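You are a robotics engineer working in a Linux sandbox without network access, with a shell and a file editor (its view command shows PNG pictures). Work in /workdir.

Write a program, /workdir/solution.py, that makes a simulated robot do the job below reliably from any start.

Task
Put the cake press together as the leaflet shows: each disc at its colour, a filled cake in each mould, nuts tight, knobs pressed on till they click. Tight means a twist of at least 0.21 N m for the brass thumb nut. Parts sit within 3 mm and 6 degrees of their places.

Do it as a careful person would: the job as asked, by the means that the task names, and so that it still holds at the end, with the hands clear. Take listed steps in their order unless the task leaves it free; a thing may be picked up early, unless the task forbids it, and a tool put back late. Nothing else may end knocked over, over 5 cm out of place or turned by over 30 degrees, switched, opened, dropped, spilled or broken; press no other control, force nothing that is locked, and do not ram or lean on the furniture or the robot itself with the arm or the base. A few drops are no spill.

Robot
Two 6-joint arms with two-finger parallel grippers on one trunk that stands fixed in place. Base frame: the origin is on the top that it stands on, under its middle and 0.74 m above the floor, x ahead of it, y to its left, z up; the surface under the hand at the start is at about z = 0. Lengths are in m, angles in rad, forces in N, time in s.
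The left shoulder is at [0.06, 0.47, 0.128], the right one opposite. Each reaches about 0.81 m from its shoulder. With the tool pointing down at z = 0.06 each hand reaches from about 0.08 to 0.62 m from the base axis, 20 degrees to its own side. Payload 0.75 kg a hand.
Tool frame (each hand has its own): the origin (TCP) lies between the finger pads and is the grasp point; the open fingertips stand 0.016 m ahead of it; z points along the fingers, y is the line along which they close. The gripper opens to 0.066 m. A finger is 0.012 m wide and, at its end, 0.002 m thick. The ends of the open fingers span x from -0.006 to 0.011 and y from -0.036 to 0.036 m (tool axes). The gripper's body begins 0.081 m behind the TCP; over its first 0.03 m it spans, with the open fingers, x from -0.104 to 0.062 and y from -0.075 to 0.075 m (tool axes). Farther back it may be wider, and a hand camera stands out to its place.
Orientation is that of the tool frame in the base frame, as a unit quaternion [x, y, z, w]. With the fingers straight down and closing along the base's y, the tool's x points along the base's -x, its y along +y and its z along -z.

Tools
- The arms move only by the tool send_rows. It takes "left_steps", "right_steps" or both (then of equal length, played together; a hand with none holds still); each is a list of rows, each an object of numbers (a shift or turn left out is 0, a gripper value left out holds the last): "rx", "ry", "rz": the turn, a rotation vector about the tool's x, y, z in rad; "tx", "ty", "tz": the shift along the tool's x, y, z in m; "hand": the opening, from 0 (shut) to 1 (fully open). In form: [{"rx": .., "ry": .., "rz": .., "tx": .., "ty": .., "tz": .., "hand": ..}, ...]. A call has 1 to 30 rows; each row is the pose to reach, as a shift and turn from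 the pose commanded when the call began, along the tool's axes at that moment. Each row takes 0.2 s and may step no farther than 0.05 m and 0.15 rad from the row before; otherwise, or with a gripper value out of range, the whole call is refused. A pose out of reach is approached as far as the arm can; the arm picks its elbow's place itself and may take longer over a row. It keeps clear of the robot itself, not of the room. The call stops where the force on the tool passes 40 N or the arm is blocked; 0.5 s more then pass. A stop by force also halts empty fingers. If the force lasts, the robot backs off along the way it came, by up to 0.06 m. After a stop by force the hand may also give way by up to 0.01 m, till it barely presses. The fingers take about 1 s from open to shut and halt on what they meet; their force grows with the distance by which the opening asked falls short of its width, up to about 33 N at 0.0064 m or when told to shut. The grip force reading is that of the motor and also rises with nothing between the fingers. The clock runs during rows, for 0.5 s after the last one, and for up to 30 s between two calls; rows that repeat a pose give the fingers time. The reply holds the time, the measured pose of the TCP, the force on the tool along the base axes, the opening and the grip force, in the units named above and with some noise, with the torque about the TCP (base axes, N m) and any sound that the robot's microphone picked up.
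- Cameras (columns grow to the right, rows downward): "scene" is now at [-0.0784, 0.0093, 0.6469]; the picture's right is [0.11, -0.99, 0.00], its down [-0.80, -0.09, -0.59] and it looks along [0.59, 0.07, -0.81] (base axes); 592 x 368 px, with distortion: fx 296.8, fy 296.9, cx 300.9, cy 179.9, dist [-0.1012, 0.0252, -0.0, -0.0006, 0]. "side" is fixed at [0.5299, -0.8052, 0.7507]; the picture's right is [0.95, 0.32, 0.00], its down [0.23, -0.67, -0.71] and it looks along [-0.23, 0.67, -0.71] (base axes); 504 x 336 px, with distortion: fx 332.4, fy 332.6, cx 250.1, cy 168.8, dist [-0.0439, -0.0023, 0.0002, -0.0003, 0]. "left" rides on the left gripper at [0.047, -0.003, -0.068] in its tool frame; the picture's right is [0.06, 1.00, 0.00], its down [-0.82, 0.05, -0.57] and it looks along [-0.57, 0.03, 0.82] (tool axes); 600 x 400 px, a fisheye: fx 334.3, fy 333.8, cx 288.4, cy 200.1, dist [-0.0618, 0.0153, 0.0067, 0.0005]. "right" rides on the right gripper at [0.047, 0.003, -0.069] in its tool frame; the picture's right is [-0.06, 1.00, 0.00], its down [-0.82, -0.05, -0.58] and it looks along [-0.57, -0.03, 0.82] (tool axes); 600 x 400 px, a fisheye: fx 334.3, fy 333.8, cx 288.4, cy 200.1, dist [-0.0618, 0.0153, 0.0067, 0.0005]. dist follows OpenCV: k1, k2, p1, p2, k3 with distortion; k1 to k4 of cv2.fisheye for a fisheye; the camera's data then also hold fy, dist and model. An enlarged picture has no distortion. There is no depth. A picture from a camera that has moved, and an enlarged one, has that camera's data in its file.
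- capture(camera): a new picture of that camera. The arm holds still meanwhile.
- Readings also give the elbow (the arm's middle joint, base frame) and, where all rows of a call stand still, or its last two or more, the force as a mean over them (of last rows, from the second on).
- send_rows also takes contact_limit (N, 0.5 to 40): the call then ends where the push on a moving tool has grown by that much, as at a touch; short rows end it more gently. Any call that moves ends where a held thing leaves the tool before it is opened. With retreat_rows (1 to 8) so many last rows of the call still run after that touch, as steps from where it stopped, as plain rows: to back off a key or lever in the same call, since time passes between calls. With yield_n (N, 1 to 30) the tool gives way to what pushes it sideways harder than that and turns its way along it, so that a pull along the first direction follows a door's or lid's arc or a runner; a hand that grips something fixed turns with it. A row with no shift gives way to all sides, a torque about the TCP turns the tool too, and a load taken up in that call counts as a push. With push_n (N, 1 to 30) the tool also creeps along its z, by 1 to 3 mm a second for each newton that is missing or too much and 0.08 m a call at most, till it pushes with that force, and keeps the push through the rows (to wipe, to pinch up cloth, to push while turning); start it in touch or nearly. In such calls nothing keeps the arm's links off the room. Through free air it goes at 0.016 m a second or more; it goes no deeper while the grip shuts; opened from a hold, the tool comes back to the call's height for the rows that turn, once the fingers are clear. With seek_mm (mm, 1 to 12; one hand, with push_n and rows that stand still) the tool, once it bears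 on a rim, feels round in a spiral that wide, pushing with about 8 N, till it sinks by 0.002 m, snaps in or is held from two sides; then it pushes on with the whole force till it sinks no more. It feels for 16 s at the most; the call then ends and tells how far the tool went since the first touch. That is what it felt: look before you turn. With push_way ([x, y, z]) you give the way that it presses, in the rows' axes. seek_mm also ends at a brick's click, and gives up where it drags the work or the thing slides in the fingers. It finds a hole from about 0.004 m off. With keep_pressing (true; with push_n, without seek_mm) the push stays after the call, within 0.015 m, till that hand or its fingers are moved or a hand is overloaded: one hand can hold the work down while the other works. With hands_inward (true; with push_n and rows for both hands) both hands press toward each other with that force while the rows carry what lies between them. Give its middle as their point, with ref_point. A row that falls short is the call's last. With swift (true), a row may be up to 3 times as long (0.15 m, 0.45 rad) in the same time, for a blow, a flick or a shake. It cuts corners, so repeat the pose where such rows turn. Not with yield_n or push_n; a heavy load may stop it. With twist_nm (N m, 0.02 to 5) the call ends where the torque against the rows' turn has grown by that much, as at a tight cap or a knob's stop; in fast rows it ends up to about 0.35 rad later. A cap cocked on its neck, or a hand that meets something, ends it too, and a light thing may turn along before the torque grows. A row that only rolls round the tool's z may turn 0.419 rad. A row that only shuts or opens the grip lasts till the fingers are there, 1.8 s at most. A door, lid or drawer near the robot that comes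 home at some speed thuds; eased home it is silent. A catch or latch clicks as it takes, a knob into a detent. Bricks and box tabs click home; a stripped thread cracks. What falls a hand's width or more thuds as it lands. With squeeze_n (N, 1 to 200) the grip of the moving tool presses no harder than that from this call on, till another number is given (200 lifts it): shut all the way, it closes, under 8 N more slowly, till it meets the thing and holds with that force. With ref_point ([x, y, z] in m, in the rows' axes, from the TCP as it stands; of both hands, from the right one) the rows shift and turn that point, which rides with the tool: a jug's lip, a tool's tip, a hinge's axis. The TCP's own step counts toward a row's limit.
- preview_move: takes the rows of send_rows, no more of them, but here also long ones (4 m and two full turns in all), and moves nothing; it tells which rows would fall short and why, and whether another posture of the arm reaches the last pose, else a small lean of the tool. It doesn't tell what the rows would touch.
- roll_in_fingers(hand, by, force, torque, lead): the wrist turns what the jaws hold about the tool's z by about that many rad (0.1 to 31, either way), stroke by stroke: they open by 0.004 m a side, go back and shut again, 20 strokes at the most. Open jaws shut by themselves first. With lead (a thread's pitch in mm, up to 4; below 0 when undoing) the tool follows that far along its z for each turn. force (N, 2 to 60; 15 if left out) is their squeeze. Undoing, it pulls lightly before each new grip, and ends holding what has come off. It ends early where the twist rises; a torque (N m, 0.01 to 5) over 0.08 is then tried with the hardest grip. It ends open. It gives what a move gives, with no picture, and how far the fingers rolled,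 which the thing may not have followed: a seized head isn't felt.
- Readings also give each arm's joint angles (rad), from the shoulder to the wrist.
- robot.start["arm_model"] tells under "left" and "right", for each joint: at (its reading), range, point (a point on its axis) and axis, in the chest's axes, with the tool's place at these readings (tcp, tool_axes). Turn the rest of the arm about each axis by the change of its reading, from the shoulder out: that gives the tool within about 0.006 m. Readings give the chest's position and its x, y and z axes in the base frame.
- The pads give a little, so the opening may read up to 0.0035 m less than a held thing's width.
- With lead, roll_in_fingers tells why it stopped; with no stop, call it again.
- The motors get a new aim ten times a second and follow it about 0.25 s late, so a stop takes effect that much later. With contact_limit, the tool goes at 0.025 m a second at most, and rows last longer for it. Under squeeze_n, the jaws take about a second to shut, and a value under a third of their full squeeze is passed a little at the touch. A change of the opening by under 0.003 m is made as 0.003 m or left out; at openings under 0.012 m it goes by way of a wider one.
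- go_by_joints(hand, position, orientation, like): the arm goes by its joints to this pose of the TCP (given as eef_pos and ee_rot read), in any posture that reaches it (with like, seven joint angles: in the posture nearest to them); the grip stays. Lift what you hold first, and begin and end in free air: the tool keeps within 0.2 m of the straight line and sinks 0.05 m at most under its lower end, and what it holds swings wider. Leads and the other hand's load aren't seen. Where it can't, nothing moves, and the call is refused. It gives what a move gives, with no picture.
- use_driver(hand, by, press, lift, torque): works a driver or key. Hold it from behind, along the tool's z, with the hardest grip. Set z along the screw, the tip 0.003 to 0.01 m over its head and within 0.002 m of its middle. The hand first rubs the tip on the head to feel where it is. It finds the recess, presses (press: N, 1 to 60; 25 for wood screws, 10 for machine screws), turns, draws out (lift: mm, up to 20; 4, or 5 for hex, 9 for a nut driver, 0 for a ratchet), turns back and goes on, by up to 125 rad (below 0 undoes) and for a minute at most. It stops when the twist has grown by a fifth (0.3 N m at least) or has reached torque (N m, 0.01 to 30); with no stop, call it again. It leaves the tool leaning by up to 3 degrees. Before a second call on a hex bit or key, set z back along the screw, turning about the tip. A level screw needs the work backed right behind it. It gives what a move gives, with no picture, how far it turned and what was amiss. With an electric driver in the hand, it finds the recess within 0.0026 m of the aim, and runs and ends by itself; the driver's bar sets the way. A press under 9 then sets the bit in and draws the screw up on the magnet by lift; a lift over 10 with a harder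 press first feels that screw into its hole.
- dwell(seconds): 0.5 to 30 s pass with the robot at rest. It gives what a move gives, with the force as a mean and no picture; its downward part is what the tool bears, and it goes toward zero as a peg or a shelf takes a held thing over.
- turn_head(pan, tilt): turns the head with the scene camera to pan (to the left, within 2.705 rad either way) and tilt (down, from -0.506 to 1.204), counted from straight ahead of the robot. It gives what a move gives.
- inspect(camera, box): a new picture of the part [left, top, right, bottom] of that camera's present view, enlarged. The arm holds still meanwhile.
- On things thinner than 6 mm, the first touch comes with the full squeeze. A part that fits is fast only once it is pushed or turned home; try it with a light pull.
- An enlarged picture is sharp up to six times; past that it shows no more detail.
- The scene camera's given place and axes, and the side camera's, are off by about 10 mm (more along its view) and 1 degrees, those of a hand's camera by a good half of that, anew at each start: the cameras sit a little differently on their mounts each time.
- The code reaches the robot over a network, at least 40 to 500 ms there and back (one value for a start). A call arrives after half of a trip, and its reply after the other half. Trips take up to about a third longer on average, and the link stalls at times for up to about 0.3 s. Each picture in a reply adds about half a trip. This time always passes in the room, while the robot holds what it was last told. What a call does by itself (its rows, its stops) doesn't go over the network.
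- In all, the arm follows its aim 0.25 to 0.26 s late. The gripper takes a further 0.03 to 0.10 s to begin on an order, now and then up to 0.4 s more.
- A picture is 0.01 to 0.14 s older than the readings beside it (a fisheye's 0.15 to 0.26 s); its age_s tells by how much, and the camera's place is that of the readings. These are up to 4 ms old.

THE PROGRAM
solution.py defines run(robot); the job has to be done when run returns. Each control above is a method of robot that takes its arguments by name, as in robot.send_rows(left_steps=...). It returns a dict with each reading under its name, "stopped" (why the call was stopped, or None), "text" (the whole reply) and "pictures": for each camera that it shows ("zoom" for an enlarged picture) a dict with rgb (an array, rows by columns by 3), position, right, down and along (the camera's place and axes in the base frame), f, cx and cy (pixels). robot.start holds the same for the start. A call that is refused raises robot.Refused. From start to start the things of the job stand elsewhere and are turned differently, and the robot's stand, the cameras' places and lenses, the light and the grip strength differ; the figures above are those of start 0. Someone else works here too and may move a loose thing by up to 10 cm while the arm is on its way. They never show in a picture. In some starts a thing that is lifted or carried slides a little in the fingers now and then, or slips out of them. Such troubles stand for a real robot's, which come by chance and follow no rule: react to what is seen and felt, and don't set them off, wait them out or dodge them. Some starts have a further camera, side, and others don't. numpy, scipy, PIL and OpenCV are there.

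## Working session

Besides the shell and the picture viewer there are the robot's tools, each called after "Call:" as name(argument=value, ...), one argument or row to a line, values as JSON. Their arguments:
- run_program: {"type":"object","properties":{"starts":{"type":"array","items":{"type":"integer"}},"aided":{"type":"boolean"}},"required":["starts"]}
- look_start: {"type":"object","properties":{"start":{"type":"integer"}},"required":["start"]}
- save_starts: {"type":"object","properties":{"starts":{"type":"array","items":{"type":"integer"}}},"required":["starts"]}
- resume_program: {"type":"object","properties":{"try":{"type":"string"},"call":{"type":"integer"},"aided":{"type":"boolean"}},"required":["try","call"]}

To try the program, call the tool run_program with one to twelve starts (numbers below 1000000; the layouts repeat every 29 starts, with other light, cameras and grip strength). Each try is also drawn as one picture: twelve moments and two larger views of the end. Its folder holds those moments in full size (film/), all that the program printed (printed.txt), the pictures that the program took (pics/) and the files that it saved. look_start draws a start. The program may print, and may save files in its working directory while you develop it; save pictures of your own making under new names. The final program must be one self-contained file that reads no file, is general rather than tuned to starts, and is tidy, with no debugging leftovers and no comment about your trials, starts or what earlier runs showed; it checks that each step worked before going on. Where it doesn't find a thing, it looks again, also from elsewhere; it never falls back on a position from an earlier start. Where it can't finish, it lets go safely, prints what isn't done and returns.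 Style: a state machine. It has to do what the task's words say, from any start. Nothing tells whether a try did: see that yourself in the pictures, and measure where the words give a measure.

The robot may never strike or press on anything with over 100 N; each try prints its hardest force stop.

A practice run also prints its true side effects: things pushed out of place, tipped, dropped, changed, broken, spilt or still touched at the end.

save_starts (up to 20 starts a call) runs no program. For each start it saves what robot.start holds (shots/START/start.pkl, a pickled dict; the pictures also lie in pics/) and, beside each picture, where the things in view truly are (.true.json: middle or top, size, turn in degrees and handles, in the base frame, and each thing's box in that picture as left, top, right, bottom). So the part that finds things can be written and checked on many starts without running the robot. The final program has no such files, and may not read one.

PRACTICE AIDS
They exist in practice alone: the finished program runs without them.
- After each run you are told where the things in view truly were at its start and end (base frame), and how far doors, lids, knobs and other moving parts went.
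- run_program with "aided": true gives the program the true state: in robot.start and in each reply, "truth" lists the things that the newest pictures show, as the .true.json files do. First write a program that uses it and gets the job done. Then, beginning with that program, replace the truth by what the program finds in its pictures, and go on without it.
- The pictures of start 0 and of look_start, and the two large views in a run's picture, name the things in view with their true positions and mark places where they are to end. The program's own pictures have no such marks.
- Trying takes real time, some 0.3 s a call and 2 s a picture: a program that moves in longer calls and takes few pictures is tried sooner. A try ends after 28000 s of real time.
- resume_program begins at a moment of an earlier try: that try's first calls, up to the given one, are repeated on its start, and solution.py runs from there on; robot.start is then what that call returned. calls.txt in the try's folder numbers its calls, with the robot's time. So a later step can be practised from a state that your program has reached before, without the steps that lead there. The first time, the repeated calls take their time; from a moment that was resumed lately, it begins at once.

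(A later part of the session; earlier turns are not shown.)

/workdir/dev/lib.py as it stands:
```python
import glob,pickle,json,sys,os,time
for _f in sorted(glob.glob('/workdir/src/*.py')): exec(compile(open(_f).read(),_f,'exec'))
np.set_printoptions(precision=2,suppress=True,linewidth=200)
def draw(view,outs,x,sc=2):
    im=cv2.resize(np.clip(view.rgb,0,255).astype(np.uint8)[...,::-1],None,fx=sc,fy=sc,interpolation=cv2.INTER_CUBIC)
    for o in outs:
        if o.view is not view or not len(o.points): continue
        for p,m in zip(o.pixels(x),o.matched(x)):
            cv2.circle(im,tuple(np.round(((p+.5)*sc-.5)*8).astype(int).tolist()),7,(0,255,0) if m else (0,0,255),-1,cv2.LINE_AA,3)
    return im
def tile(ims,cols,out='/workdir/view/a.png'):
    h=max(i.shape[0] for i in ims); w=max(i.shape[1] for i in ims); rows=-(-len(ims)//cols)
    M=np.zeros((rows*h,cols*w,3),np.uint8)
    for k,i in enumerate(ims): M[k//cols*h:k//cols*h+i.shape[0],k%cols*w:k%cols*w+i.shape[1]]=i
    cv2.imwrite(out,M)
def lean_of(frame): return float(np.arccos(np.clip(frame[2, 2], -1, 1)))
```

View /workdir/view/a.png

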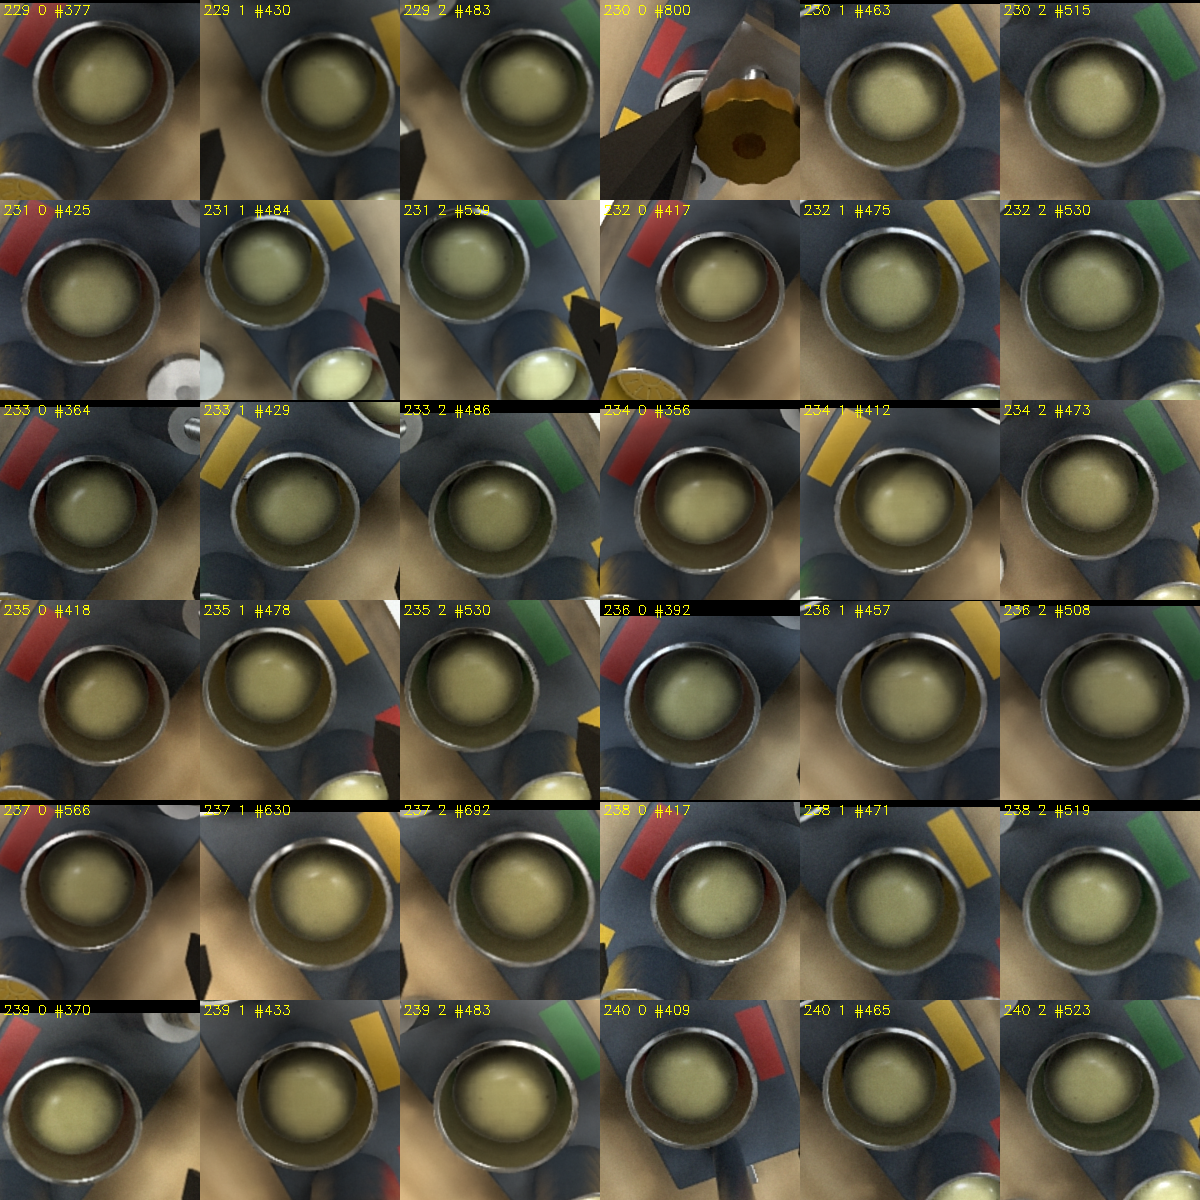

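```bash
cd /workdir; sed -n 318,366p src/70_machine.py; cat src/60_plan.py
```

```text
            raise Setback(f"no {kind.name} can be taken")
        return State.APPROACH

    def approach(self):
        self.stance = self.transfer.pick
        self.use(self.stance.arm)
        self.arm.open(self.stance.opening)
        self.travel(self.arm, self.stance.gate)
        if self.transfer.final and perched(self.transfer.part, self.transfer.goal):
            return State.VERIFY
        if self.find_part():
            self.arm.settle(shifted(self.stance.gate, (0.005 - HOVER) * UP), 1.2 * MM)
            if self.find_part():
                return State.GRASP
        self.setbacks[self.job] += 1
        return State.CHOOSE

    def grasp(self):
        arm, part, grip = self.arm, self.transfer.part, self.transfer.grip
        arm.settle(self.stance.tool, 0.8 * MM)
        arm.shut(part.kind.squeeze)
        if not arm.grips(grip.width):
            raise Setback(f"the fingers missed the {part.kind.name}")
        self.bench.loose.remove(part)
        if part.kind is CAKE and not grip.flat:
            part = replace(part, shape=HELD_CAKE, frame=pose(axes_of(part.axis, arm.tool[:3, 1]), part.place))
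        arm.held = self.grasped = part.moved(inverse(arm.tool))
        arm.held.frame[1, 3] -= arm.held.centre[1] if grip.flat else arm.held.place[1]
        if grip.flat:
            self.transfer.goal = resting_place(self.arms, self.bench, self.transfer)
        arm.move_straight(shifted(arm.tool, (0.04 if grip.flat else 0.015) * UP))
        return State.BRACE_ROD if self.transfer.brace else State.CARRY

    def brace_rod(self):
        """The other hand rests on the bar and clamps the rod upright, so that the knob's push stays off the cake."""
        self.travel(self.arm, park_pose(self.arm))
        stance = self.brace = self.transfer.brace
        arm = stance.arm
        arm.open(stance.opening)
        self.travel(arm, stance.gate)
        arm.move_straight(stance.way[1])
        arm.settle(stance.tool, 0.6 * MM)
        arm.sink_till_touch(0.008, 3)
        arm.roll(arm.tool[2, 1] / arm.tool[2, 0], 0.1)
        arm.shut(200)
        if not arm.grips(PLUNGER.width):
            raise Setback("the fingers missed the plunger's rod")
        return State.CARRY if self.arm.held else State.APPROACH



# ---------------------------------------------------------------------------
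# Planning grasps and ways
# ---------------------------------------------------------------------------

DOWNWARD = np.diag([-1.0, 1.0, -1.0])
PAD = np.array([0.002, 0.0, 0.012])   # the middle of what the fingers grip with, in the tool's frame
TIP = 0.0158
TIP_MIDDLE = np.array([0.0033, 0.0, TIP])
AMPLE = 0.016                         # more clearance than this is no better
HOVER = 0.025
CEILING = 0.4                         # the tool climbs no higher on its ways
EASY_REACH = 0.56                     # farther out the arm no longer keeps its height well
DETOUR = 4.0                          # what setting a part down on the way costs
LEANS = np.arange(-30, 41, 10) * DEG   # of the tool against a part's axis
ALL_LEANS = np.arange(-170, 181, 10) * DEG
BRACE_PAD = np.array([0.002, 0.0, 0.005])
BRACE_LEAN = 78.5 * DEG               # the lower edges of the fingers lie flat on the bar
BRACE_HEIGHT = 0.1255                 # of the pads, with the fingers just over the bar


def finger_balls():
    """Balls on the skin of one finger, with y counted from the inner face of its tip."""
    heights = (-60, -48, -37, -15, 15)
    sides = ((-29, -27, -20.6, -12.8, -1.7), (27, 27, 18.7, 14.4, 8.3), (6, 6, 6, 4, 1), (28, 28, 26, 16, 1.5))
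    balls = []
    for z in (15, 10, 4, -3, -10, -18, -27, -37, -48, -60):
        back, front, inner, outer = (np.interp(z, heights, side) for side in sides)
        for x in np.linspace(back, front, int((front - back) / 9) + 2):
            balls += [(x, y, z, 0.8) for y in np.linspace(inner, outer, int((outer - inner) / 12) + 2)]
    return np.array(balls) * MM


FINGER_BALLS = finger_balls()
RAIL = ((-32, 31), (-75, 75), (-102, -70))
BRACKET = ((-102, -30), (-24, 24), (-140, -84))
BRACKET_END = ((-120, -90), (-24, 24), (-140, -98))
LENS = ((28, 62), (-15, 15), (-100, -65))
HAND_BALLS = np.vstack([balls_in(*RAIL, 12), balls_in(*BRACKET, 14), balls_in(*BRACKET_END, 14), balls_in(*LENS, 9),
                        np.array([(0, 0, z, 42) for z in (-130, -165, -200)]) * MM])
ARM_FOOT = Shape().cylinder(115, -128, -42)   # what the robot keeps its hand out of, from the shoulder
MAST_FOOT = Shape().cylinder(56, 0, 52)       # and from the middle of its base
GRIPPER = (Shape().box(*RAIL).box(*BRACKET).box(*BRACKET_END).box(*LENS).cylinder(42, -240, -100)
           .box((-29, 27), (-45, 45), (-70, -37)).box((-21, 19), (-43, 43), (-37, -15))
           .box((-13, 15), (-33, 33), (-15, 0)).box((-7, 12), (-25, 25), (0, 16)))


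def gripper_balls(opening):
    finger = FINGER_BALLS + (0, opening / 2, 0, 0)
    return np.vstack([finger, finger * (1, -1, 1, 1), HAND_BALLS])


def clearances(arm, postures, balls, obstacles, floor=0):
    """How far balls that ride on the tool, and the forearm, stay from the obstacles."""
    frames = arm.base @ joint_frames(postures)
    tools, elbows, wrists = frames[:, 6], frames[:, None, 2, :3, 3], frames[:, None, 4, :3, 3]
    forearms = wrists + np.linspace(0.1, 1, 8)[:, None] * (elbows - wrists)
    centres = np.hstack([balls[:, :3] @ tools[:, :3, :3].transpose(0, 2, 1) + tools[:, None, :3, 3], forearms])
    radii = np.r_[balls[:, 3], np.full(8, 0.042)]
    heights = centres[..., 2] - radii - floor
    gaps = np.where((radii > 0.005) | (heights < MM), heights, 2 * AMPLE)
    middles = centres.mean(0)
    sweeps = length(centres - middles).max(0) + radii
    for thing in obstacles:
        near = thing.distance(middles) < sweeps + 2 * AMPLE
        if near.any():
            gaps[:, near] = np.minimum(gaps[:, near], thing.distance(centres[:, near]) - radii[near])
    return np.minimum(gaps.min(1), 2 * AMPLE)


def wrists_at(arm, tools):
    """Where the wrist is, from the shoulder, for poses of the tool."""
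    return ((inverse(arm.base) @ tools) @ (0, 0, -HAND, 1))[..., :3]


def within_reach(arm, tools):
    """Which poses of the tool the arm can take."""
    wrists = wrists_at(arm, tools)
    joints, (low, high) = arm.joints_for(tools), arm.limits
    return (length(wrists) < REACH) & (length(wrists[..., :2]) > 0.1) & ((low < joints) & (joints < high)).all(-1)


@dataclass(frozen=True)
class Grip:
    """How a kind of part is held: at a lean against its axis, and maybe in a makeshift way."""

    kind: Kind
    lean: float = 0.0
    wide: bool = False      # across its widest piece
    shallow: bool = False   # with the edges of the fingers only, which keeps them off what is behind it
    flat: bool = False      # by its two faces, as it happens to stand

    @property
    def makeshift(self):
        return self.wide or self.shallow

    @property
    def width(self):
        if self.flat:
            return self.kind.height
        return 2 * self.kind.ring[0] if self.wide else self.kind.width

    @cached_property
    def tool(self):
        """The tool's pose in the frame of the part."""
        kind = self.kind
        pad = np.array([{NUT: 0.0, CAKE: 0.0026}.get(kind, PAD[0]), 0, PAD[2]])
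        height = kind.middle[2] if self.wide else kind.hold + TIP - PAD[2]
        if abs(self.lean) > np.pi / 2:
            height = min(height, kind.height - (height if kind is CAKE else 0.008))
        across = upright((0.009 - pad[0]) * self.shallow, 0, height, np.pi / 2 * (kind is BAR))
        return across @ pose(rotation([0, -self.lean, 0]) @ DOWNWARD) @ pose(place=-pad)


def grips_on(part):
    grips = [Grip(part.kind, lean) for lean in (ALL_LEANS if part.fallen else LEANS)]
    if part.kind is PLUNGER:
        grips += [replace(grip, wide=True) for grip in grips[::2] if abs(grip.lean) > 60 * DEG]
    if part.kind in (NUT, KNOB):
        grips += [Grip(part.kind, lean, shallow=True) for lean in LEANS if lean < 0]
    return grips


def lean_cost(lean):
    return abs(lean) * (1 + 2 * abs(lean))


@dataclass
class Stance:
    """A pose of the tool at a part, and the poses that lead away from it into free air."""

    arm: Arm
    way: np.ndarray
    opening: float
    cost: float

    @property
    def tool(self):
        return self.way[0]

    @property
    def gate(self):
        return self.way[-1]


def upward(tool, rise):
    return [shifted(tool, z * UP) for z in (0, 0.012, 0.006 + rise / 2, rise)]


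def best_stance(arm, ways, openings, obstacles):
    """Of the ways to a part, the one with the most room and the least strain on the arm, or None."""
    ways = np.array(ways)
    ways = ways[within_reach(arm, ways).all(1) & (ways[:, 0, 2, 2] < 0)]
    if not len(ways):
        return None
    postures = arm.joints_for(ways)
    stretch = np.maximum(length(wrists_at(arm, ways)).mean(1) - EASY_REACH, 0) / 0.015
    slant = np.arccos(np.minimum(-ways[:, 0, 2, 2], 1))
    strain = 0.25 * np.abs(postures[:, 0, 5]) + 0.5 * np.abs(postures[:, 0, 3]) + stretch ** 2 + 2.5 * lean_cost(slant)
    body = [Thing(ARM_FOOT, arm.base), Thing(MAST_FOOT, arm.base @ inverse(arm.shoulder))]
    best = None
    for narrowing, opening in enumerate(np.minimum(openings, FULL_OPENING)):
        if best is None or best.cost > 2 * narrowing:
            joints, balls = postures.reshape(-1, 6), gripper_balls(opening)
            room = np.minimum(clearances(arm, joints - arm.geometry.zeros, balls, body, -1),
                              clearances(arm, joints, balls, obstacles)).reshape(len(ways), -1)
            costs = strain + 2 * narrowing + 12 * np.maximum(1 - room[:, 1:].min(1) / AMPLE, 0) ** 2
            costs[room.min(1) < 0.001] = np.inf
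            if costs.min() < (best.cost if best else np.inf):
                best = Stance(arm, ways[costs.argmin()], opening, costs.min())
    return best


def headings(kind):
    """The turns about a part's axis that leave it looking the same."""
    return [upright(0, 0, 0, angle * DEG) for angle in range(0, 360, 180 if kind is BAR else 10)]


def pick_stance(arm, part, grip, obstacles):
    kind = part.kind
    rise = max(kind.height - kind.hold, part.fallen * kind.width / 2) + HOVER
    ways = [upward(part.frame @ heading @ grip.tool, rise) for heading in headings(kind)]
    return best_stance(arm, ways, grip.width + np.array([0.014, 0.007]), obstacles)


def place_stance(arm, grip, goal, final, obstacles):
    """The stance that puts a part at the goal, as the arm holds it or else as that grip would."""
    kind, tool = grip.kind, inverse(arm.held.frame) if arm.held else grip.tool
    goal = shifted(goal, final * kind.fall * UP)
    rise = kind.entry + 0.012 - goal[2, 3] if final else HOVER
    ways = [upward(goal @ heading @ tool, rise) for heading in headings(kind)]
    return best_stance(arm, ways, grip.width + np.array([0.034 if grip.flat else 0.012, 0.007]), obstacles)


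def easiest_pick(arms, part, obstacles):
    """The best stance of either arm at a part, or None."""
    stances = [(pick_stance(arm, part, grip, obstacles), grip.lean) for grip in grips_on(part) for arm in arms]
    return min(stances, key=lambda pair: pair[0].cost + 10 * lean_cost(pair[1]) if pair[0] else np.inf)[0]


def brace_stance(arm, bench, index):
    """How the arm holds a plunger's rod from the front, with its fingertips just over the bar."""
    turn = rotation([0, -BRACE_LEAN, 0]) @ DOWNWARD
    way = [pose(turn, shift - turn @ BRACE_PAD) for shift in ((0, 0, 0), (-0.012, 0, 0.012), (-0.03, 0, 0.02))]
    obstacles = bench.all_but(bench.seated[PLUNGER, index], bench.seated[BAR, 0])
    rods = [bench.plate.frame @ upright(0, STATIONS[index] * MM, BRACE_HEIGHT, heading)
            for heading in span(25 * DEG, 5 * DEG)]
    stances = filter(None, (best_stance(arm, [rod @ way], [0.03], obstacles) for rod in rods))
    return min(stances, key=lambda stance: stance.cost + abs(stance.tool[1, 2]), default=None)


def pinch_stance(arm, bench, mould, cake):
    """How the fingertips reach into the mould for the faces of a cake that stands on its edge."""
    heading = np.arctan2(cake.axis[1], cake.axis[0])
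    tips = np.r_[mould.place[:2], CAKE.entry - 0.004]
    turns = [rotation((heading + quarter) * UP) @ rotation([0, lean, 0]) @ DOWNWARD
             for quarter in (-np.pi / 2, np.pi / 2) for lean in span(20 * DEG, 10 * DEG)]
    ways = [upward(pose(turn, tips - turn @ TIP_MIDDLE), 2 * HOVER) for turn in turns]
    stance = best_stance(arm, ways, [0.042], bench.all_but(mould, cake))
    if stance is None:
        raise Setback("the hand does not get at the cake in the mould")
    return stance


@dataclass
class Transfer:
    """One trip of a part in one hand: to its seat (final), or to a free spot for a new grip."""

    part: Thing
    grip: Grip
    pick: Stance
    goal: np.ndarray
    final: bool
    cost: float
    brace: Stance = None


def with_brace(things, brace):
    return things + [Thing(GRIPPER, brace.tool)] if brace else things


def perched(part, seat):
    """Whether a nut or a knob rests on its stud or rod already."""
    return part.kind.perch > 0 and part.tilt < COCKED and length(part.place - seat[:3, 3]) < part.kind.perch + 0.005


def free_spots(bench, part, arms, reach, wanted, count):
    """Places on the table with the wanted room round them, and about within that reach of the arms."""
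    spots = np.array(list(itertools.product(np.arange(0.04, 0.6, 0.01), span(0.52, 0.01), [0.005])))
    room = np.min([thing.distance(spots) for thing in bench.all_but(part)], 0)
    stretch = np.max([length(spots[:, :2] - arm.shoulder[:2, 3]) for arm in arms], 0)
    costs = np.where(room > 0.042, np.maximum(stretch, reach) - 2 * np.minimum(room, wanted), np.inf)
    chosen = []
    while len(chosen) < count and costs.min() < np.inf:
        chosen.append(spots[costs.argmin()] * (1, 1, 0))
        costs[length(spots - chosen[-1]) < 0.7 * wanted] = np.inf
    return chosen


def stopovers(arms, bench, part):
    """Poses in which the part can be set down for a new grip: for the other arm, or to turn it up step by step."""
    frames = [upright(*spot) for spot in free_spots(bench, part, arms, 0.54, 0.075, 6)]
    for arm in arms if part.fallen else ():
        for spot in free_spots(bench, part, [arm], 0.33, 0.13, 2):
            frames += part.kind.resting_poses(spot, 60, part.kind.stops)
    return [frame for frame in frames if all(
        thing.distance(part_balls(replace(part, frame=frame))[:, :3]).min() > 0.008 for thing in bench.all_but(part))]


def resting_place(arms, bench, transfer):
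    """Where the part of a transfer can best be put down again: where it was taken from, or at a free spot."""
    part = transfer.part

    def cost(frame):
        stance = place_stance(transfer.pick.arm, transfer.grip, frame, False, bench.things)
        return stance.cost + DETOUR * (frame is not part.frame) if stance else np.inf

    if part.kind is BAR:
        return part.frame
    frames = [part.frame] * (part.kind is not CAKE and not bench.on_plate(part)) + stopovers(arms, bench, part)
    if transfer.grip.flat:   # it would swing round the lower finger if it were let go over the table
        frames = [shifted(frame, -gaps_under(replace(part, frame=frame), 0 * UP, ())[0] * UP) for frame in frames]
    return min(frames, key=cost, default=part.frame)


def plan_transfer(arms, bench, parts, index, failures):
    """The first trip of the cheapest way for one of the parts to its seat, or None.

    failures counts how often each grip has gone wrong with each arm.
    """
    kind = parts[0].kind
    seat = bench.seat_of(kind, index)
    parts = [part for part in parts if length(part.place[:2] - seat[:2, 3]) < 0.03] or parts
    braces = {arm: brace_stance(other, bench, index) for arm, other in (arms, arms[::-1]) if kind is KNOB}

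    @cache
    def seating(grip, arm):
        unfit = grip.makeshift or grip.lean not in LEANS or (kind is NUT and grip.lean)
        if unfit or (kind is KNOB and not braces[arm]):
            return None
        stance = place_stance(arm, grip, seat, True, with_brace(bench.things, braces.get(arm)))
        return stance and replace(stance, cost=stance.cost + 7 * (kind is not CAKE) * lean_cost(grip.lean))

    def first_trip(part, stops):
        frames, options = [part.frame, *stops, seat], list(itertools.product(grips_on(part), arms))
        stances = []
        for frame in frames:
            if frame is seat or (frame is part.frame and perched(part, seat)):
                stances.append([seating(*option) for option in options])
            else:
                stances.append([pick_stance(arm, replace(part, frame=frame), grip, bench.all_but(part))
                                for grip, arm in options])
            if not any(stances[0]):
                return None
        costs = np.array([[stance.cost + failures[grip, arm] ** 2 + 3 * grip.makeshift if stance else np.inf
                           for stance, (grip, arm) in zip(row, options)] for row in stances])
        trips = costs[:, None] + costs + DETOUR
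        (cost, *_), (stop, *_) = dijkstra(trips.min(-1), indices=len(stops) + 1, return_predecessors=True)
        if cost == np.inf:
            return None
        choice = trips[0, stop].argmin()
        (grip, arm), final = options[choice], frames[stop] is seat
        return Transfer(part, grip, stances[0][choice], frames[stop], final, cost - DETOUR,
                        braces.get(arm) if final else None)

    def cheapest(transfers):
        return min(filter(None, transfers), key=lambda transfer: transfer.cost, default=None)

    best = cheapest(first_trip(part, []) for part in parts)
    if kind is BAR or (best and (kind is CAKE or best.cost < DETOUR + 0.5)):
        return best
    return cheapest(first_trip(part, stopovers(arms, bench, part)) for part in parts)


def climb(arm, tool, height):
    """Joint angles that raise the tool to a height, drawing it in where the reach runs out."""
    postures = []
    for z in np.linspace(0, max(height - tool[2, 3], 0), 12):
        local = inverse(arm.base) @ shifted(tool, z * UP)
        wrist = apply(local, -HAND * UP)
        excess = length(wrist[:2]) - np.sqrt(max(REACH ** 2 - wrist[2] ** 2, 0.01))
        postures.append(joints_at(shifted(local, -max(excess, 0) * unit(wrist * (1, 1, 0)))))
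    return np.array(postures)


def plan_way(arm, goal, obstacles):
    """Three legs of joint angles that take the tool up, across and down to the goal, no higher than needed."""
    start = arm.tool
    balls = hand = gripper_balls(arm.opening)
    if arm.held:
        balls = np.vstack([hand, part_balls(arm.held)])
    ways, lowest = [], max(start[2, 3], goal[2, 3])
    for height in np.arange(lowest, max(lowest + MM, CEILING), 0.015):
        up, down = climb(arm, start, height), climb(arm, goal, height)[::-1]
        across = np.linspace(up[-1], down[0], int(np.abs(down[0] - up[-1]).max() / 0.02) + 2)
        room = clearances(arm, across, balls, obstacles)
        ends = np.r_[clearances(arm, up, hand, obstacles), clearances(arm, down, balls, obstacles)]
        ways.append((min(room.min(), ends.min() + AMPLE), (up, across, down)))
        if room.min() > 1.2 * AMPLE:
            break
    room, way = max(ways, key=lambda way: way[0])
    if room < 0.006:
        raise Setback(f"no clear way for the {arm.hand} arm")
    return way
```

```bash
cd /workdir; ls runs/098_start238 | head -20; wc -l runs/098_start238/calls.txt; sed -n '1000,1010p' runs/098_start238/calls.txt | cut -c1-400; tail -5 runs/098_start238/calls.txt | cut -c1-300; cat runs/098_start238/printed.txt; cat dev/nut_probe.py | tail -60; cat dev/nutend.py
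```

```text
calls.txt
film
film.png
pics
printed.txt
solution.py
1159 runs/098_start238/calls.txt
1000 1900.8 s send_rows
1001 1900.9 s capture
1002 1901.9 s go_by_joints
1003 1907.9 s send_rows
1004 1908.0 s capture
1005 1909.0 s go_by_joints
1006 1912.6 s send_rows
1007 1912.7 s capture
1008 1914.8 s send_rows
1009 1916.2 s send_rows
1010 1916.3 s capture
1155 2176.5 s inspect
1156 2176.6 s inspect
1157 2176.7 s inspect
1158 2176.9 s inspect
1159 2177.0 s inspect
Setback in APPROACH: the bar is not where it was
Setback in APPROACH: the bar is not where it was
Setback in APPROACH: the bar is not where it was
import sys; sys.path.insert(0,'/workdir/dev')
from lib import *
def run(robot):
    def tr(tag):
        r=robot.capture(camera='left'); T=r.get('truth') or []
        print(tag,[(t['centre'],t['yaw'],t['tilt']) for t in T if 'nut' in t['name'] or 'bar' in t['name']],r.get('heard') or '')
        return r
    class R:
        start=dict(robot.start,pictures=tr('begin')['pictures']); Refused=robot.Refused
        def __getattr__(s,n): return getattr(robot,n)
    arm=Arm(R(),'left'); arm.command=arm.aim(arm.joints,0); arm.relax()
    joints,torques,reached=arm.joints,[0.0,0.0],0.0
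    while reached<AIMED_TORQUE and len(torques)<50:
        joints[5]+=0.018
        r=arm.send([arm.aim(joints,0)]*2); torques.append(r['left_moment'][2]-WRIST_FRICTION)
        reached=max(reached,np.mean(torques[-3:]))
        print('  %.2f F=%s z=%.4f w=%.4f'%(torques[-1],r['left_contact_force'],r['left_eef_pos'][2],arm.opening),r.get('heard') or '',r['stopped'] or '')
        if len(torques)%6==0: tr('twist')
    tr('tight'); arm.open(0.039); tr('open'); arm.follow(climb(arm,arm.tool,arm.tool[2,3]+0.02)); tr('up')
    for k in range(8):
        robot.dwell(seconds=30); tr('dwell')
"""Each nut's yaw (mod 30) just after tightening and at the end, and its end height."""
import sys; sys.path.insert(0,'/tmp')
from nutabs import *
from near import P
import re
def end(v,px,py,y):
    bar=Thing(BAR.shape,upright(px,py,BAR.seat),BAR); nut=Thing(LOBED_NUT,upright(px,py+y*MM,NUT.seat),NUT)
    rods=[Thing(k.shape,upright(px,py+s*MM,k.seat),k) for s in STATIONS for k in (MOULD,PLUNGER,KNOB)]
    m,mb,_=register([bar],v,pose(None,nut.place),(0.02,0.02,0.001,0.02,0.02,0.03),rods+[nut],twists(x=span(0.024,0.001),y=span(0.024,0.001)),2,3)
    v.camera=inverse(m)@v.camera
    seen=measure(nut,v,(0.002,0.002,0.0001,0,0,0.5),trials=twists(x=span(0.003,0.0005),y=span(0.003,0.0005),rz=span(15*DEG,3*DEG)),blur=1.2,tries=4)
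    return yaw_of(seen.frame)/DEG%30,seen.match,(seen.place-nut.place)[:2]*1000
for s in map(int,sys.argv[1:]):
    px,py=np.array(P[s])*MM; d=glob.glob('/workdir/runs/09[78]_start%d'%s)[0]; num=lambda f:int(os.path.basename(f).split('_')[0])
    hs=sorted([f for f in glob.glob(d+'/pics/*.json') if re.search(r'\d+_(left|right).json',f)],key=num)
    zs=sorted(glob.glob(d+'/pics/*zoom.json'),key=num)[-9:]; out=[]
    for y in POSTS:
        seat=np.array([px,py+y*MM,NUT.seat]); idx=[i for i,f in enumerate(hs) if (lambda w:0.08<w[2]<0.108 and length(w[:2])<0.065)(np.array(json.load(open(f))['position'])-seat)]
        f=hs[idx[-1]+1]; r=height(view_of(f),px,py,y,0)
        vs=[view_of(f) for f in zs]; v=max(vs,key=lambda v:min(v.project(seat).min(),(v.size-v.project(seat)).min()))
        e=end(v,px,py,y); out.append('z%+.1f yaw %2.0f (%.2f) -> %2.0f (%.2f) d=%+3.0f shift %s'%(r[0],r[4],r[2],e[0],e[1],(e[0]-r[4]+15)%30-15,e[2].round(1)))
    print(s,' | '.join(out),flush=True)
```

```bash
cd /workdir; cat src/40_arm.py src/50_bench.py
```

```text
# ---------------------------------------------------------------------------
# The arms
# ---------------------------------------------------------------------------

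UPPER_ARM = np.array([0.05955, 0.0, 0.3])
FOREARM = 0.3
HAND = 0.1997
REACH = 0.598
JOINT_LOW = np.array([-3.0, -1.75, 0.4, -3.0, 0.25, -2.98])
JOINT_HIGH = np.array([3.0, 1.19, 3.05, 3.0, 2.1, 2.98])
SIDEWAYS = np.array([0.0, 1.0, 0.0])
JOINT_AXES = np.array([UP, SIDEWAYS, SIDEWAYS, UP, SIDEWAYS, UP])
LINKS = np.array([0 * UP, UPPER_ARM, FOREARM * UP, 0 * UP, 0 * UP, HAND * UP])
STIFFNESS = np.array([43.0, 265.0, 227.0, 78.0, 37.0, 10.4])       # N m for each rad off the aim
SOFTNESS = np.array([8.0, 2.8, 1.4, 8.0, 7.0, 20.0]) * 1e-3        # rad of sag for each N m of weight
PLAY = np.array([2.2, 11.0, 7.0, 2.2, 3.0, 4.5]) * 1e-3            # rad lost to friction
PLAY_UNDER_LOAD = np.array([0.0, 1.2, 0.0, 0.0, 0.0, 0.0]) * 1e-3  # more rad for each N m
DROOP = np.array([0.0, 2.0, 0.0, 0.0, 0.0, 0.0]) * 1e-3             # rad beyond the softness
FULL_OPENING = 0.066
LEAST_TURN = np.array([0.5, 0.8, 0.8, 1.2, 1.2, 2.0]) * 1e-3        # rad worth a push
ROW_KEYS = ("tx", "ty", "tz", "rx", "ry", "rz")


def turns_about(axis, angles):
    """The rotation matrices about one axis for an array of angles."""
    cross = np.cross(np.eye(3), axis)
    angles = np.asarray(angles)[..., None, None]
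    return np.eye(3) + np.sin(angles) * cross + (1 - np.cos(angles)) * (cross @ cross)


def joint_frames(joints):
    """The frames of the six joints and of the tool, from the shoulder, for one posture or many."""
    joints = np.asarray(joints)
    frames = np.tile(np.eye(4), (*joints.shape[:-1], 7, 1, 1))
    turn = np.eye(3)
    for index, (axis, link) in enumerate(zip(JOINT_AXES, LINKS)):
        turn = turn @ turns_about(axis, joints[..., index])
        frames[..., index, :3, :3] = frames[..., index + 1, :3, :3] = turn
        frames[..., index + 1, :3, 3] = frames[..., index, :3, 3] + turn @ link
    return frames


def joints_at(tool):
    """The joint angles, elbow up, for one or many poses of the tool from the shoulder."""
    x, y, z = np.moveaxis(tool[..., :3, 3] - HAND * tool[..., :3, 2], -1, 0)
    upper, crook = length(UPPER_ARM), np.arctan2(UPPER_ARM[0], UPPER_ARM[2])
    bend = np.arccos(np.clip((x * x + y * y + z * z - upper ** 2 - FOREARM ** 2) / (2 * upper * FOREARM), -1, 1))
    raised = np.arctan2(FOREARM * np.sin(bend), upper + FOREARM * np.cos(bend))
    waist, shoulder, elbow = np.arctan2(y, x), np.arctan2(np.hypot(x, y), z) - raised - crook, bend + crook
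    rest = turns_about(SIDEWAYS, -shoulder - elbow) @ turns_about(UP, -waist) @ tool[..., :3, :3]
    return np.stack([waist, shoulder, elbow, np.arctan2(rest[..., 1, 2], rest[..., 0, 2]),
                     np.arccos(np.clip(rest[..., 2, 2], -1, 1)), np.arctan2(rest[..., 2, 1], -rest[..., 2, 0])], -1)


def levers(frames, point):
    """How each joint's turn moves a point that rides on it."""
    axes = np.einsum("nij,nj->ni", frames[:6, :3, :3], JOINT_AXES)
    return np.cross(axes, point - frames[:6, :3, 3])


def gravity_torques(joints, load):
    """What the links' weight and a load at the tool (kg) ask of each joint."""
    frames = joint_frames(joints)
    places = frames[:, :3, 3]
    masses = ((0.8, 0.7 * places[2], 2),
              (0.74, places[2] + 0.63 * (places[4] - places[2]), 3),
              (0.9, apply(frames[6], [-0.012, 0, -0.1]), 6),
              (load, places[6], 6))
    torques = np.zeros(6)
    for mass, centre, count in masses:
        torques[:count] -= 9.81 * mass * levers(frames, centre)[:count, 2]
    return torques


class Setback(Exception):
    """A step did not have the result it should."""


def finger_edges(opening):
    """The edges of both fingers as the hand's camera sees them, in the tool's frame."""
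    shape = Shape(1.0)
    corners = np.array([(18.5, 24.8, -36), (8.3, 1.9, 15.6), (8.3, 0, 15.8), (-1.7, 0, 15.8), (-20.6, 5.3, -37)])
    for side in (-1, 1):
        finger = (corners + (0, opening / MM / 2, 0)) * (1, side, 1)
        for start, end in zip(finger, finger[1:]):
            shape.line(start, end)
    return shape


class Geometry:
    """Where an arm's tool and camera truly are for given readings, learnt from pictures.

    The errors are those of the camera's mount, the joints' zeros, their give under load
    and the shoulder's pose, six numbers each.
    """

    SPREAD = np.repeat([0.008, 0.012, 0.04, 0.04, 0.001, 0.003, 0.002, 0.003], 3)
    NOISE = np.repeat([0.0005, 0.002], 3)

    def __init__(self, shoulder, mount):
        self.shoulder, self.given_mount = shoulder, mount
        self.errors, self.expected = np.zeros(24), np.zeros(24)
        self.certainty = np.diag(1 / self.SPREAD)
        self.sightings = []

    @property
    def mount(self):
        return self.given_mount @ nudged(np.eye(4), self.errors[:6])

    @property
    def base(self):
        return nudged(self.shoulder, self.errors[18:])

    @property
    def zeros(self):
        return self.errors[6:12]

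    def slack(self, joints, load):
        return self.zeros + self.errors[12:18] * gravity_torques(joints, load)

    def tool_at(self, joints, load):
        return self.base @ joint_frames(joints + self.slack(joints, load))[6]

    def readings_for(self, joints, load):
        return joints - self.slack(joints, load)

    def learn_mount(self, pictures):
        """Finds the camera's mount from pictures of the fingers, each with their opening."""
        def placing(twist):
            return inverse(self.given_mount @ nudged(np.eye(4), twist))

        shapes = [(view, finger_edges(opening)) for view, opening in pictures]
        outlines = [Outline(view, shape.points, shape.tangents, placing) for view, shape in shapes]
        shifts = span(0.016, 0.001)
        trials = twists(x=shifts, y=shifts, z=span(0.03, 0.003))
        score = sum(outline.thinned(80).likeness(trials, 3) for outline in outlines)
        twist, covariance = fit(outlines, trials[score.argmax()], self.SPREAD[:6], (8, 6, 5, 4, 3, 2, 2, 2))
        if np.mean([outline.matched(twist).mean() for outline in outlines]) < 0.5:
            raise Setback("the fingers were not found in the hand's picture")
        self.errors[:6] = self.expected[:6] = twist
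        self.certainty[:6, :6] = whitening(covariance + np.diag((self.NOISE / 10) ** 2))

    def learn(self, joints, camera, covariance):
        """Takes in one more measured pose of the camera."""
        self.sightings.append((joints, camera, whitening(covariance + np.diag(self.NOISE ** 2))))

        def misfit(errors):
            self.errors = errors
            gaps = [weight @ difference(inverse(seen) @ self.tool_at(read, 0) @ self.mount, np.eye(4))
                    for read, seen, weight in self.sightings]
            return np.concatenate(gaps + [self.certainty @ (errors - self.expected)])

        self.errors = least_squares(misfit, self.errors, x_scale=self.SPREAD, max_nfev=6).x


def whitening(covariance):
    return np.linalg.inv(np.linalg.cholesky(covariance))


class Arm:
    """One arm. Its aims allow for sag and friction; its poses and joints are the true ones."""

    def __init__(self, robot, hand):
        self.robot, self.hand = robot, hand
        self.side = np.sign(SHOULDERS[hand][1])
        self.shoulder = upright(*np.array(SHOULDERS[hand]) * MM, 0.128)
        self.held = None      # a part, with its pose in the tool's frame
        self.command = None   # the pose last commanded, from the shoulder
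        self.clicked = False  # whether it has heard something snap home
        self.read(robot.start)
        given = View(robot.start["pictures"][hand]).given
        self.geometry = Geometry(self.shoulder, inverse(self.shoulder @ self.read_pose) @ given)

    def read(self, reply):
        matrix = Rotation.from_quat(reply[self.hand + "_ee_rot"]).as_matrix()
        self.read_pose = inverse(self.shoulder) @ pose(matrix, reply[self.hand + "_eef_pos"])
        coarse = np.delete(reply[self.hand + "_joint angles"], 2) * np.where(JOINT_AXES @ UP, -self.side, 1)
        frames = joint_frames(coarse)
        rest = self.read_pose[:3, 3] - frames[6, :3, 3]
        self.readings = coarse + np.linalg.lstsq(levers(frames, frames[6, :3, 3]).T, rest, rcond=0.02)[0]
        self.opening = reply[self.hand + "_gripper_width"]
        self.squeeze = reply[self.hand + "_gripper_force"]
        self.clicked |= any(sound in str(reply.get("heard")) for sound in ("snap", "click"))
        return reply

    @property
    def load(self):
        return self.held.kind.mass if self.held else 0.0

    @property
    def joints(self):
        return self.readings + self.geometry.slack(self.readings, self.load)

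    @property
    def base(self):
        return self.geometry.base

    @property
    def limits(self):
        return np.array([JOINT_LOW, JOINT_HIGH]) + self.geometry.zeros

    @property
    def tool(self):
        return self.base @ joint_frames(self.joints)[6]

    def joints_for(self, tool):
        return joints_at(inverse(self.base) @ tool)

    def aim(self, joints, sense):
        """The command that brings the joints there as they turn in the given senses."""
        readings = self.geometry.readings_for(joints, self.load)
        torques = gravity_torques(readings, self.load)
        play = PLAY + PLAY_UNDER_LOAD * np.abs(torques)
        return joint_frames(readings - DROOP - SOFTNESS * torques + sense * play)[6]

    def relax(self):
        """Commands the arm to stay where it is without pressing on anything."""
        aim = self.aim(self.joints, 0)
        goal = self.shoulder @ aim
        try:
            self.read(self.robot.go_by_joints(hand=self.hand, position=goal[:3, 3].tolist(),
                                              orientation=Rotation.from_matrix(goal[:3, :3]).as_quat().tolist()))
        except self.robot.Refused:
            self.shy_away()
        self.command = aim

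    def shy_away(self):
        """The robot keeps its hands off its own body: moves a little away from the nearest part of that."""
        place = (self.shoulder @ self.read_pose)[:3, 3]
        away = min(place * (1, 1, 0), (place - self.shoulder[:3, 3]) * (1, 1, 0), key=length)
        row = dict(zip(ROW_KEYS, (0.012 * unit(away) @ self.read_pose[:3, :3]).tolist()))
        self.read(self.robot.send_rows(**{self.hand + "_steps": [row] * 2}))
        self.command = None
        raise Setback(f"the {self.hand} hand has come too near the robot's body")

    def send(self, aims, opening=None, **options):
        """Sends one row for each aim; an aim of None holds the command."""
        if self.command is None:
            self.relax()
        rows = []
        for aim in aims:
            step = np.eye(4) if aim is None else inverse(self.command) @ aim
            rows.append(dict(zip(ROW_KEYS, difference(step, np.eye(4)).tolist())))
            if opening is not None:
                rows[-1]["hand"] = float(np.clip(opening / FULL_OPENING, 0, 1))
        reply = self.read(self.robot.send_rows(**{self.hand + "_steps": rows}, **options))
        if reply["stopped"] or "push_n" in options or "out of reach" in reply["text"]:
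            self.command = None
        elif aims[-1] is not None:
            self.command = aims[-1]
        return reply

    def follow(self, path):
        """Moves smoothly through joint angles that lie close together."""
        path = np.vstack([self.joints, np.clip(path, *self.limits)])
        tools = joint_frames(path)[:, 6]
        steps = np.array([difference(after, before) for before, after in zip(tools, tools[1:])])
        turns = np.abs(np.diff(path, axis=0))
        times = np.r_[0, np.cumsum(np.maximum.reduce([length(steps[:, :3]) / 0.022, length(steps[:, 3:]) / 0.075,
                                                      turns.max(1) / 0.075]) + 1e-9)]
        count = int(max(times[-1], 20 * np.sqrt(min(turns.sum(0).max(), 1)))) + 1
        if count > 28:
            half = np.searchsorted(times, times[-1] / 2)
            self.follow(path[1:half + 1])
            self.follow(path[half + 1:])
            return
        share = np.linspace(0, 1, count + 1)
        rows = np.array([np.interp(share ** 2 * (3 - 2 * share) * times[-1], times, angles) for angles in path.T]).T
        senses = np.sign(np.diff(rows, axis=0)) * (turns.sum(0) > LEAST_TURN)
        aims = [self.aim(joints, sense) for joints, sense in zip(rows[1:], senses)]
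        reply = self.send(aims + [aims[-1], self.aim(rows[-1], 0)], swift=True)
        if reply["stopped"]:
            raise Setback(f"the {self.hand} arm was stopped: {reply['stopped']}")
        if "robot's body" in reply["text"] and length((self.base @ tools[-1] - self.tool)[:3, 3]) > 0.02:
            self.shy_away()

    def move_straight(self, goal):
        start = self.tool
        way = difference(goal, start)
        way[3:] *= np.abs(way[3:]) > 0.004
        count = int(max(length(way[:3]) / 0.01, length(way[3:]) / 0.03)) + 1
        self.follow([self.joints_for(nudged(start, way * (step + 1) / count)) for step in range(count)])

    def settle(self, goal, tolerance, tries=5):
        """Moves to the goal again and again till the tool is that close beside it."""
        for _ in range(tries):
            error = difference(goal, self.tool)
            if length(error[:2]) < tolerance and abs(error[2]) < tolerance + MM and length(error[3:]) < 0.012:
                return
            self.move_straight(goal)
        error = difference(goal, self.tool)
        if length(error[:2]) > tolerance + 0.003 or abs(error[2]) > 0.008:
            raise Setback(f"the {self.hand} hand does not get where it should")

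    def push(self, tool, force):
        """Pushes from that pose of the tool with about that force."""
        joints = self.joints_for(tool)
        frames = joint_frames(joints)
        torques = levers(frames, frames[6, :3, 3]) @ force
        sense = np.clip(torques / min(1, 0.3 * length(force)), -1, 1)
        return self.send([self.aim(joints + torques / STIFFNESS, sense)] * 3, swift=True)

    def sink_till_touch(self, depth=0.3, force=6):
        """Lets the tool sink under a light push till it rests on something, or by the depth."""
        start, sunk = self.tool, 0.0
        while sunk < depth:
            self.push(shifted(start, -sunk * UP), -force * UP)
            before, sunk = sunk, start[2, 3] - self.tool[2, 3]
            if sunk < before + MM:
                return

    def roll(self, angle, step, sink=0.0, **options):
        """Turns the last joint by the angle, a step in each row, while the tool sinks."""
        joints, count = self.joints, int(abs(angle) / step) + 1
        turns = self.joints_for(shifted(self.tool, -sink * UP)) - joints
        turns[5] = angle
        sense = np.sign(turns) * (np.abs(turns) > LEAST_TURN)
        return self.send([self.aim(joints + turns * (row + 1) / count, sense) for row in range(count)],
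                         swift=True, **options)

    def open(self, opening):
        self.send([None] * 2, opening, squeeze_n=200)

    def shut(self, force):
        self.send([None] * 4, 0.0, squeeze_n=force)

    @property
    def empty(self):
        """Whether shut fingers have met each other."""
        return self.opening < 0.002

    def grips(self, width):
        return 0.75 * width - 0.002 < self.opening < width + 0.002 and self.squeeze > 0.6

    def capture(self):
        return View(self.robot.capture(camera=self.hand)["pictures"][self.hand])

    def look(self):
        """A picture from the hand, with its true pose and the fingers masked."""
        view = self.capture()
        view.camera = self.tool @ self.geometry.mount
        points = finger_edges(self.opening).points
        mask = np.zeros(view.blocked.shape, np.uint8)
        for side in (-1, 1):
            finger = points[side * points[:, 1] > 0]
            root = [(x, side * (self.opening / 2 + y), -0.055) for x in (-0.029, 0.027) for y in (0.005, 0.03)]
            pixels = view.project(apply(self.tool, np.vstack([finger, root])))
            cv2.fillConvexPoly(mask, cv2.convexHull(np.int32(pixels)), 1)
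        view.blocked = cv2.dilate(mask, np.ones((11, 11))) > 0
        return view


# ---------------------------------------------------------------------------
# What stands where on the table
# ---------------------------------------------------------------------------

class Bench:
    """The plate, the fixtures and the parts, as last seen."""

    def __init__(self, robot):
        self.robot = robot
        self.stand = Thing(STAND, np.eye(4))
        self.plate = None
        self.marks = []
        self.furniture = [self.stand, Thing(MAST, MAST_POSE), Thing(WALL, np.eye(4))]
        self.loose = []
        self.seated = {}
        self.ghosts = []   # what looked like parts, but was not there at a closer look
        self.head_error = np.eye(4)
        self.first_levels = None   # the first overview, to tell what has changed since

    @property
    def fixtures(self):
        return [*self.furniture, self.plate, *self.seated.values()]

    @property
    def things(self):
        return self.fixtures + self.loose

    @property
    def complete(self):
        return not any(self.missing(kind) for kind in KINDS)

    def all_but(self, *excepted):
        return [thing for thing in self.things if thing not in excepted]

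    def seat_of(self, kind, index):
        return self.plate.frame @ upright(0, kind.places[index] * MM, kind.seat)

    def strays(self, part, index):
        """How far the foot and the top of a part stand beside the axis of its seat."""
        return apply(part.frame, [0 * UP, part.kind.height * UP])[:, :2] - self.seat_of(part.kind, index)[:2, 3]

    def on_plate(self, part):
        return self.plate.distance(part.place * (1, 1, 0) + 0.005 * UP) < 0

    def missing(self, kind):
        """How many parts of a kind are neither in place nor known to lie on the table."""
        return max(len(kind.places) - sum(thing.kind is kind for thing in self.things), 0)

    def enlarged(self, box):
        view = View(self.robot.inspect(camera="scene", box=[int(edge) for edge in box])["pictures"]["zoom"])
        view.camera = self.head_error @ view.given
        return view

    def overview(self):
        """The table from above, pieced together from enlarged pictures of the head's camera."""
        size = View(self.robot.start["pictures"]["scene"]).size
        corners = [np.array(corner) * size * 0.317 for corner in itertools.product(range(3), repeat=2)]
        tiles = [self.enlarged([*corner, *(corner + 0.365 * size)]) for corner in corners]
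        if self.plate is None:
            self.find_plate(from_above(tiles))
            for tile in tiles:
                tile.camera = self.head_error @ tile.given
        plan = from_above(tiles)
        levels = np.log(plan.rgb * plan.gain + 0.05)
        if self.first_levels is None:
            self.first_levels = levels
        plan.changed = unexplained(plan, length(levels - self.first_levels) > 0.6, self.seated.values())
        return plan

    def find_plate(self, plan):
        """Finds the plate and, by it and the feet of the arms, how the head's camera truly sits."""
        shifts = span(0.045, 0.003)
        trials = twists(x=shifts, y=shifts, z=span(0.024, 0.008), rz=span(3 * DEG, DEG))
        motion, match, _ = register([self.stand], plan, upright(0.06, 0), (0.03, 0.03, 0.02, 0, 0, 0.03),
                                    trials=trials, blur=3)
        camera = inverse(motion) @ plan.camera

        bluish = (plan.rgb * plan.gain) @ (-1, 0, 1) > 0
        cover = cv2.blur(np.float32(bluish & ~plan.blocked), (320, 100))
        row, column = np.unravel_index(cover.argmax(), cover.shape)
        x, y, _ = plan.on_level([column, row], 0.016)[0]
        shifts = span(0.03, 0.003)
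        trials = twists(x=shifts, y=shifts, rz=span(20 * DEG, DEG))
        plate = measure(Thing(PLATE, upright(x + 0.007, y)), plan, (0.03, 0.03, 0.02, 0.03, 0.03, 0.3),
                        trials=trials, blur=3, tries=3)
        if min(match, plate.match) < 0.3:
            raise Setback("the base plate was not found")

        x, y, _ = apply(inverse(motion), plate.place)
        placings = ((self.stand.moved(motion), lambda twist: inverse(nudged(camera, twist[:6]))),
                    (plate, lambda twist: inverse(nudged(camera, twist[:6]))
                     @ upright(x + twist[6], y + twist[7], 0, twist[8])))
        outlines, pixels = [], []
        for thing, placing in placings:
            edges = visible_edges(thing, plan, ())
            pixels.append(plan.project(edges[:, :3]))
            outlines.append(Outline(plan, apply(inverse(thing.frame), edges[:, :3]),
                                    edges[:, 3:] @ thing.frame[:3, :3], placing))
        spread = np.array([0.03] * 8 + [1.0])
        twist = least_squares(lambda twist: np.concatenate(
            [(outline.pixels(twist) - seen).ravel() for outline, seen in zip(outlines, pixels)]
            + [twist / spread]), np.zeros(9)).x
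        twist, _ = fit(outlines, twist, spread, (5, 4, 3, 3, 2, 2, 1.5))
        self.head_error = nudged(camera, twist[:6]) @ inverse(plan.camera)
        self.plate = Thing(PLATE, upright(x + twist[6], y + twist[7], 0, twist[8]))

    def read_marks(self, plan):
        patches = [[(MARK_X, y + aside, 16) for aside in range(-12, 13, 4)] for y in STATIONS]
        self.marks = [colour_at(plan, apply(self.plate.frame, np.array(patch) * MM)) for patch in patches]

    def find_leaflet(self, plan):
        """The leaflet leans back behind the plate."""
        guess = Thing(LEAFLET, pose(rotation([0, LEAFLET_LEAN, 0]), (0.52, 0, 0)))
        trials = twists(x=span(0.1, 0.005), y=span(0.2, 0.005), rz=span(9 * DEG, 1.5 * DEG))
        leaflet = measure(guess, plan, (0.1, 0.2, 0, 0, 0, 0.2), trials=trials, blur=4, tries=6)
        if leaflet.match > 0.4:
            self.furniture.append(leaflet)

    def find_tray(self):
        """The tray lies under the row of cakes."""
        cakes = np.array([part.place[:2] for part in self.loose if part.kind is CAKE])
        if len(cakes) == len(CAKE.places):
            way = np.linalg.svd(cakes - cakes.mean(0))[2][0]
            self.furniture.append(Thing(TRAY, upright(*cakes.mean(0), 0, np.arctan2(way[1], way[0]))))

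    def confirms(self, plan, part):
        """Whether the plan shows the part where it is thought to be."""
        seen = measure(part, plan, (0.002, 0.002, 0, 0, 0, 0), self.things)
        return seen.match > 0.5 and length(seen.place - part.place) < 0.003

    def haunted(self, part):
        """Whether a closer look has shown before that no such part is at its place."""
        return any(ghost.kind is part.kind and length(ghost.centre - part.centre) < 0.02 for ghost in self.ghosts)

    def admit(self, found):
        """Adds found parts that are missing and that stand apart from all else, the likeliest first."""
        for part in sorted(found, key=lambda part: (self.haunted(part), -part.match)):
            room = min(0.008, 0.7 * part.kind.middle[2])
            free = all(thing.distance(part.centre) > room for thing in self.things if thing.shape is not TRAY)
            if free and self.missing(part.kind) and (part.match > SURE or not self.haunted(part)):
                self.loose.append(part)

    def take_stock(self, plan):
        """Adds what the plan shows of the missing parts."""
        floors = self.fixtures + [part for part in self.loose if part.kind is BAR]
        found = [part for kind in filter(self.missing, KINDS) for part in find_upright(plan, kind, floors)]
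        self.admit(part for part in found if part.match > SURE)
        if not self.complete:
            self.admit(found + find_strays(plan, list(filter(self.missing, KINDS)), self.things))
```

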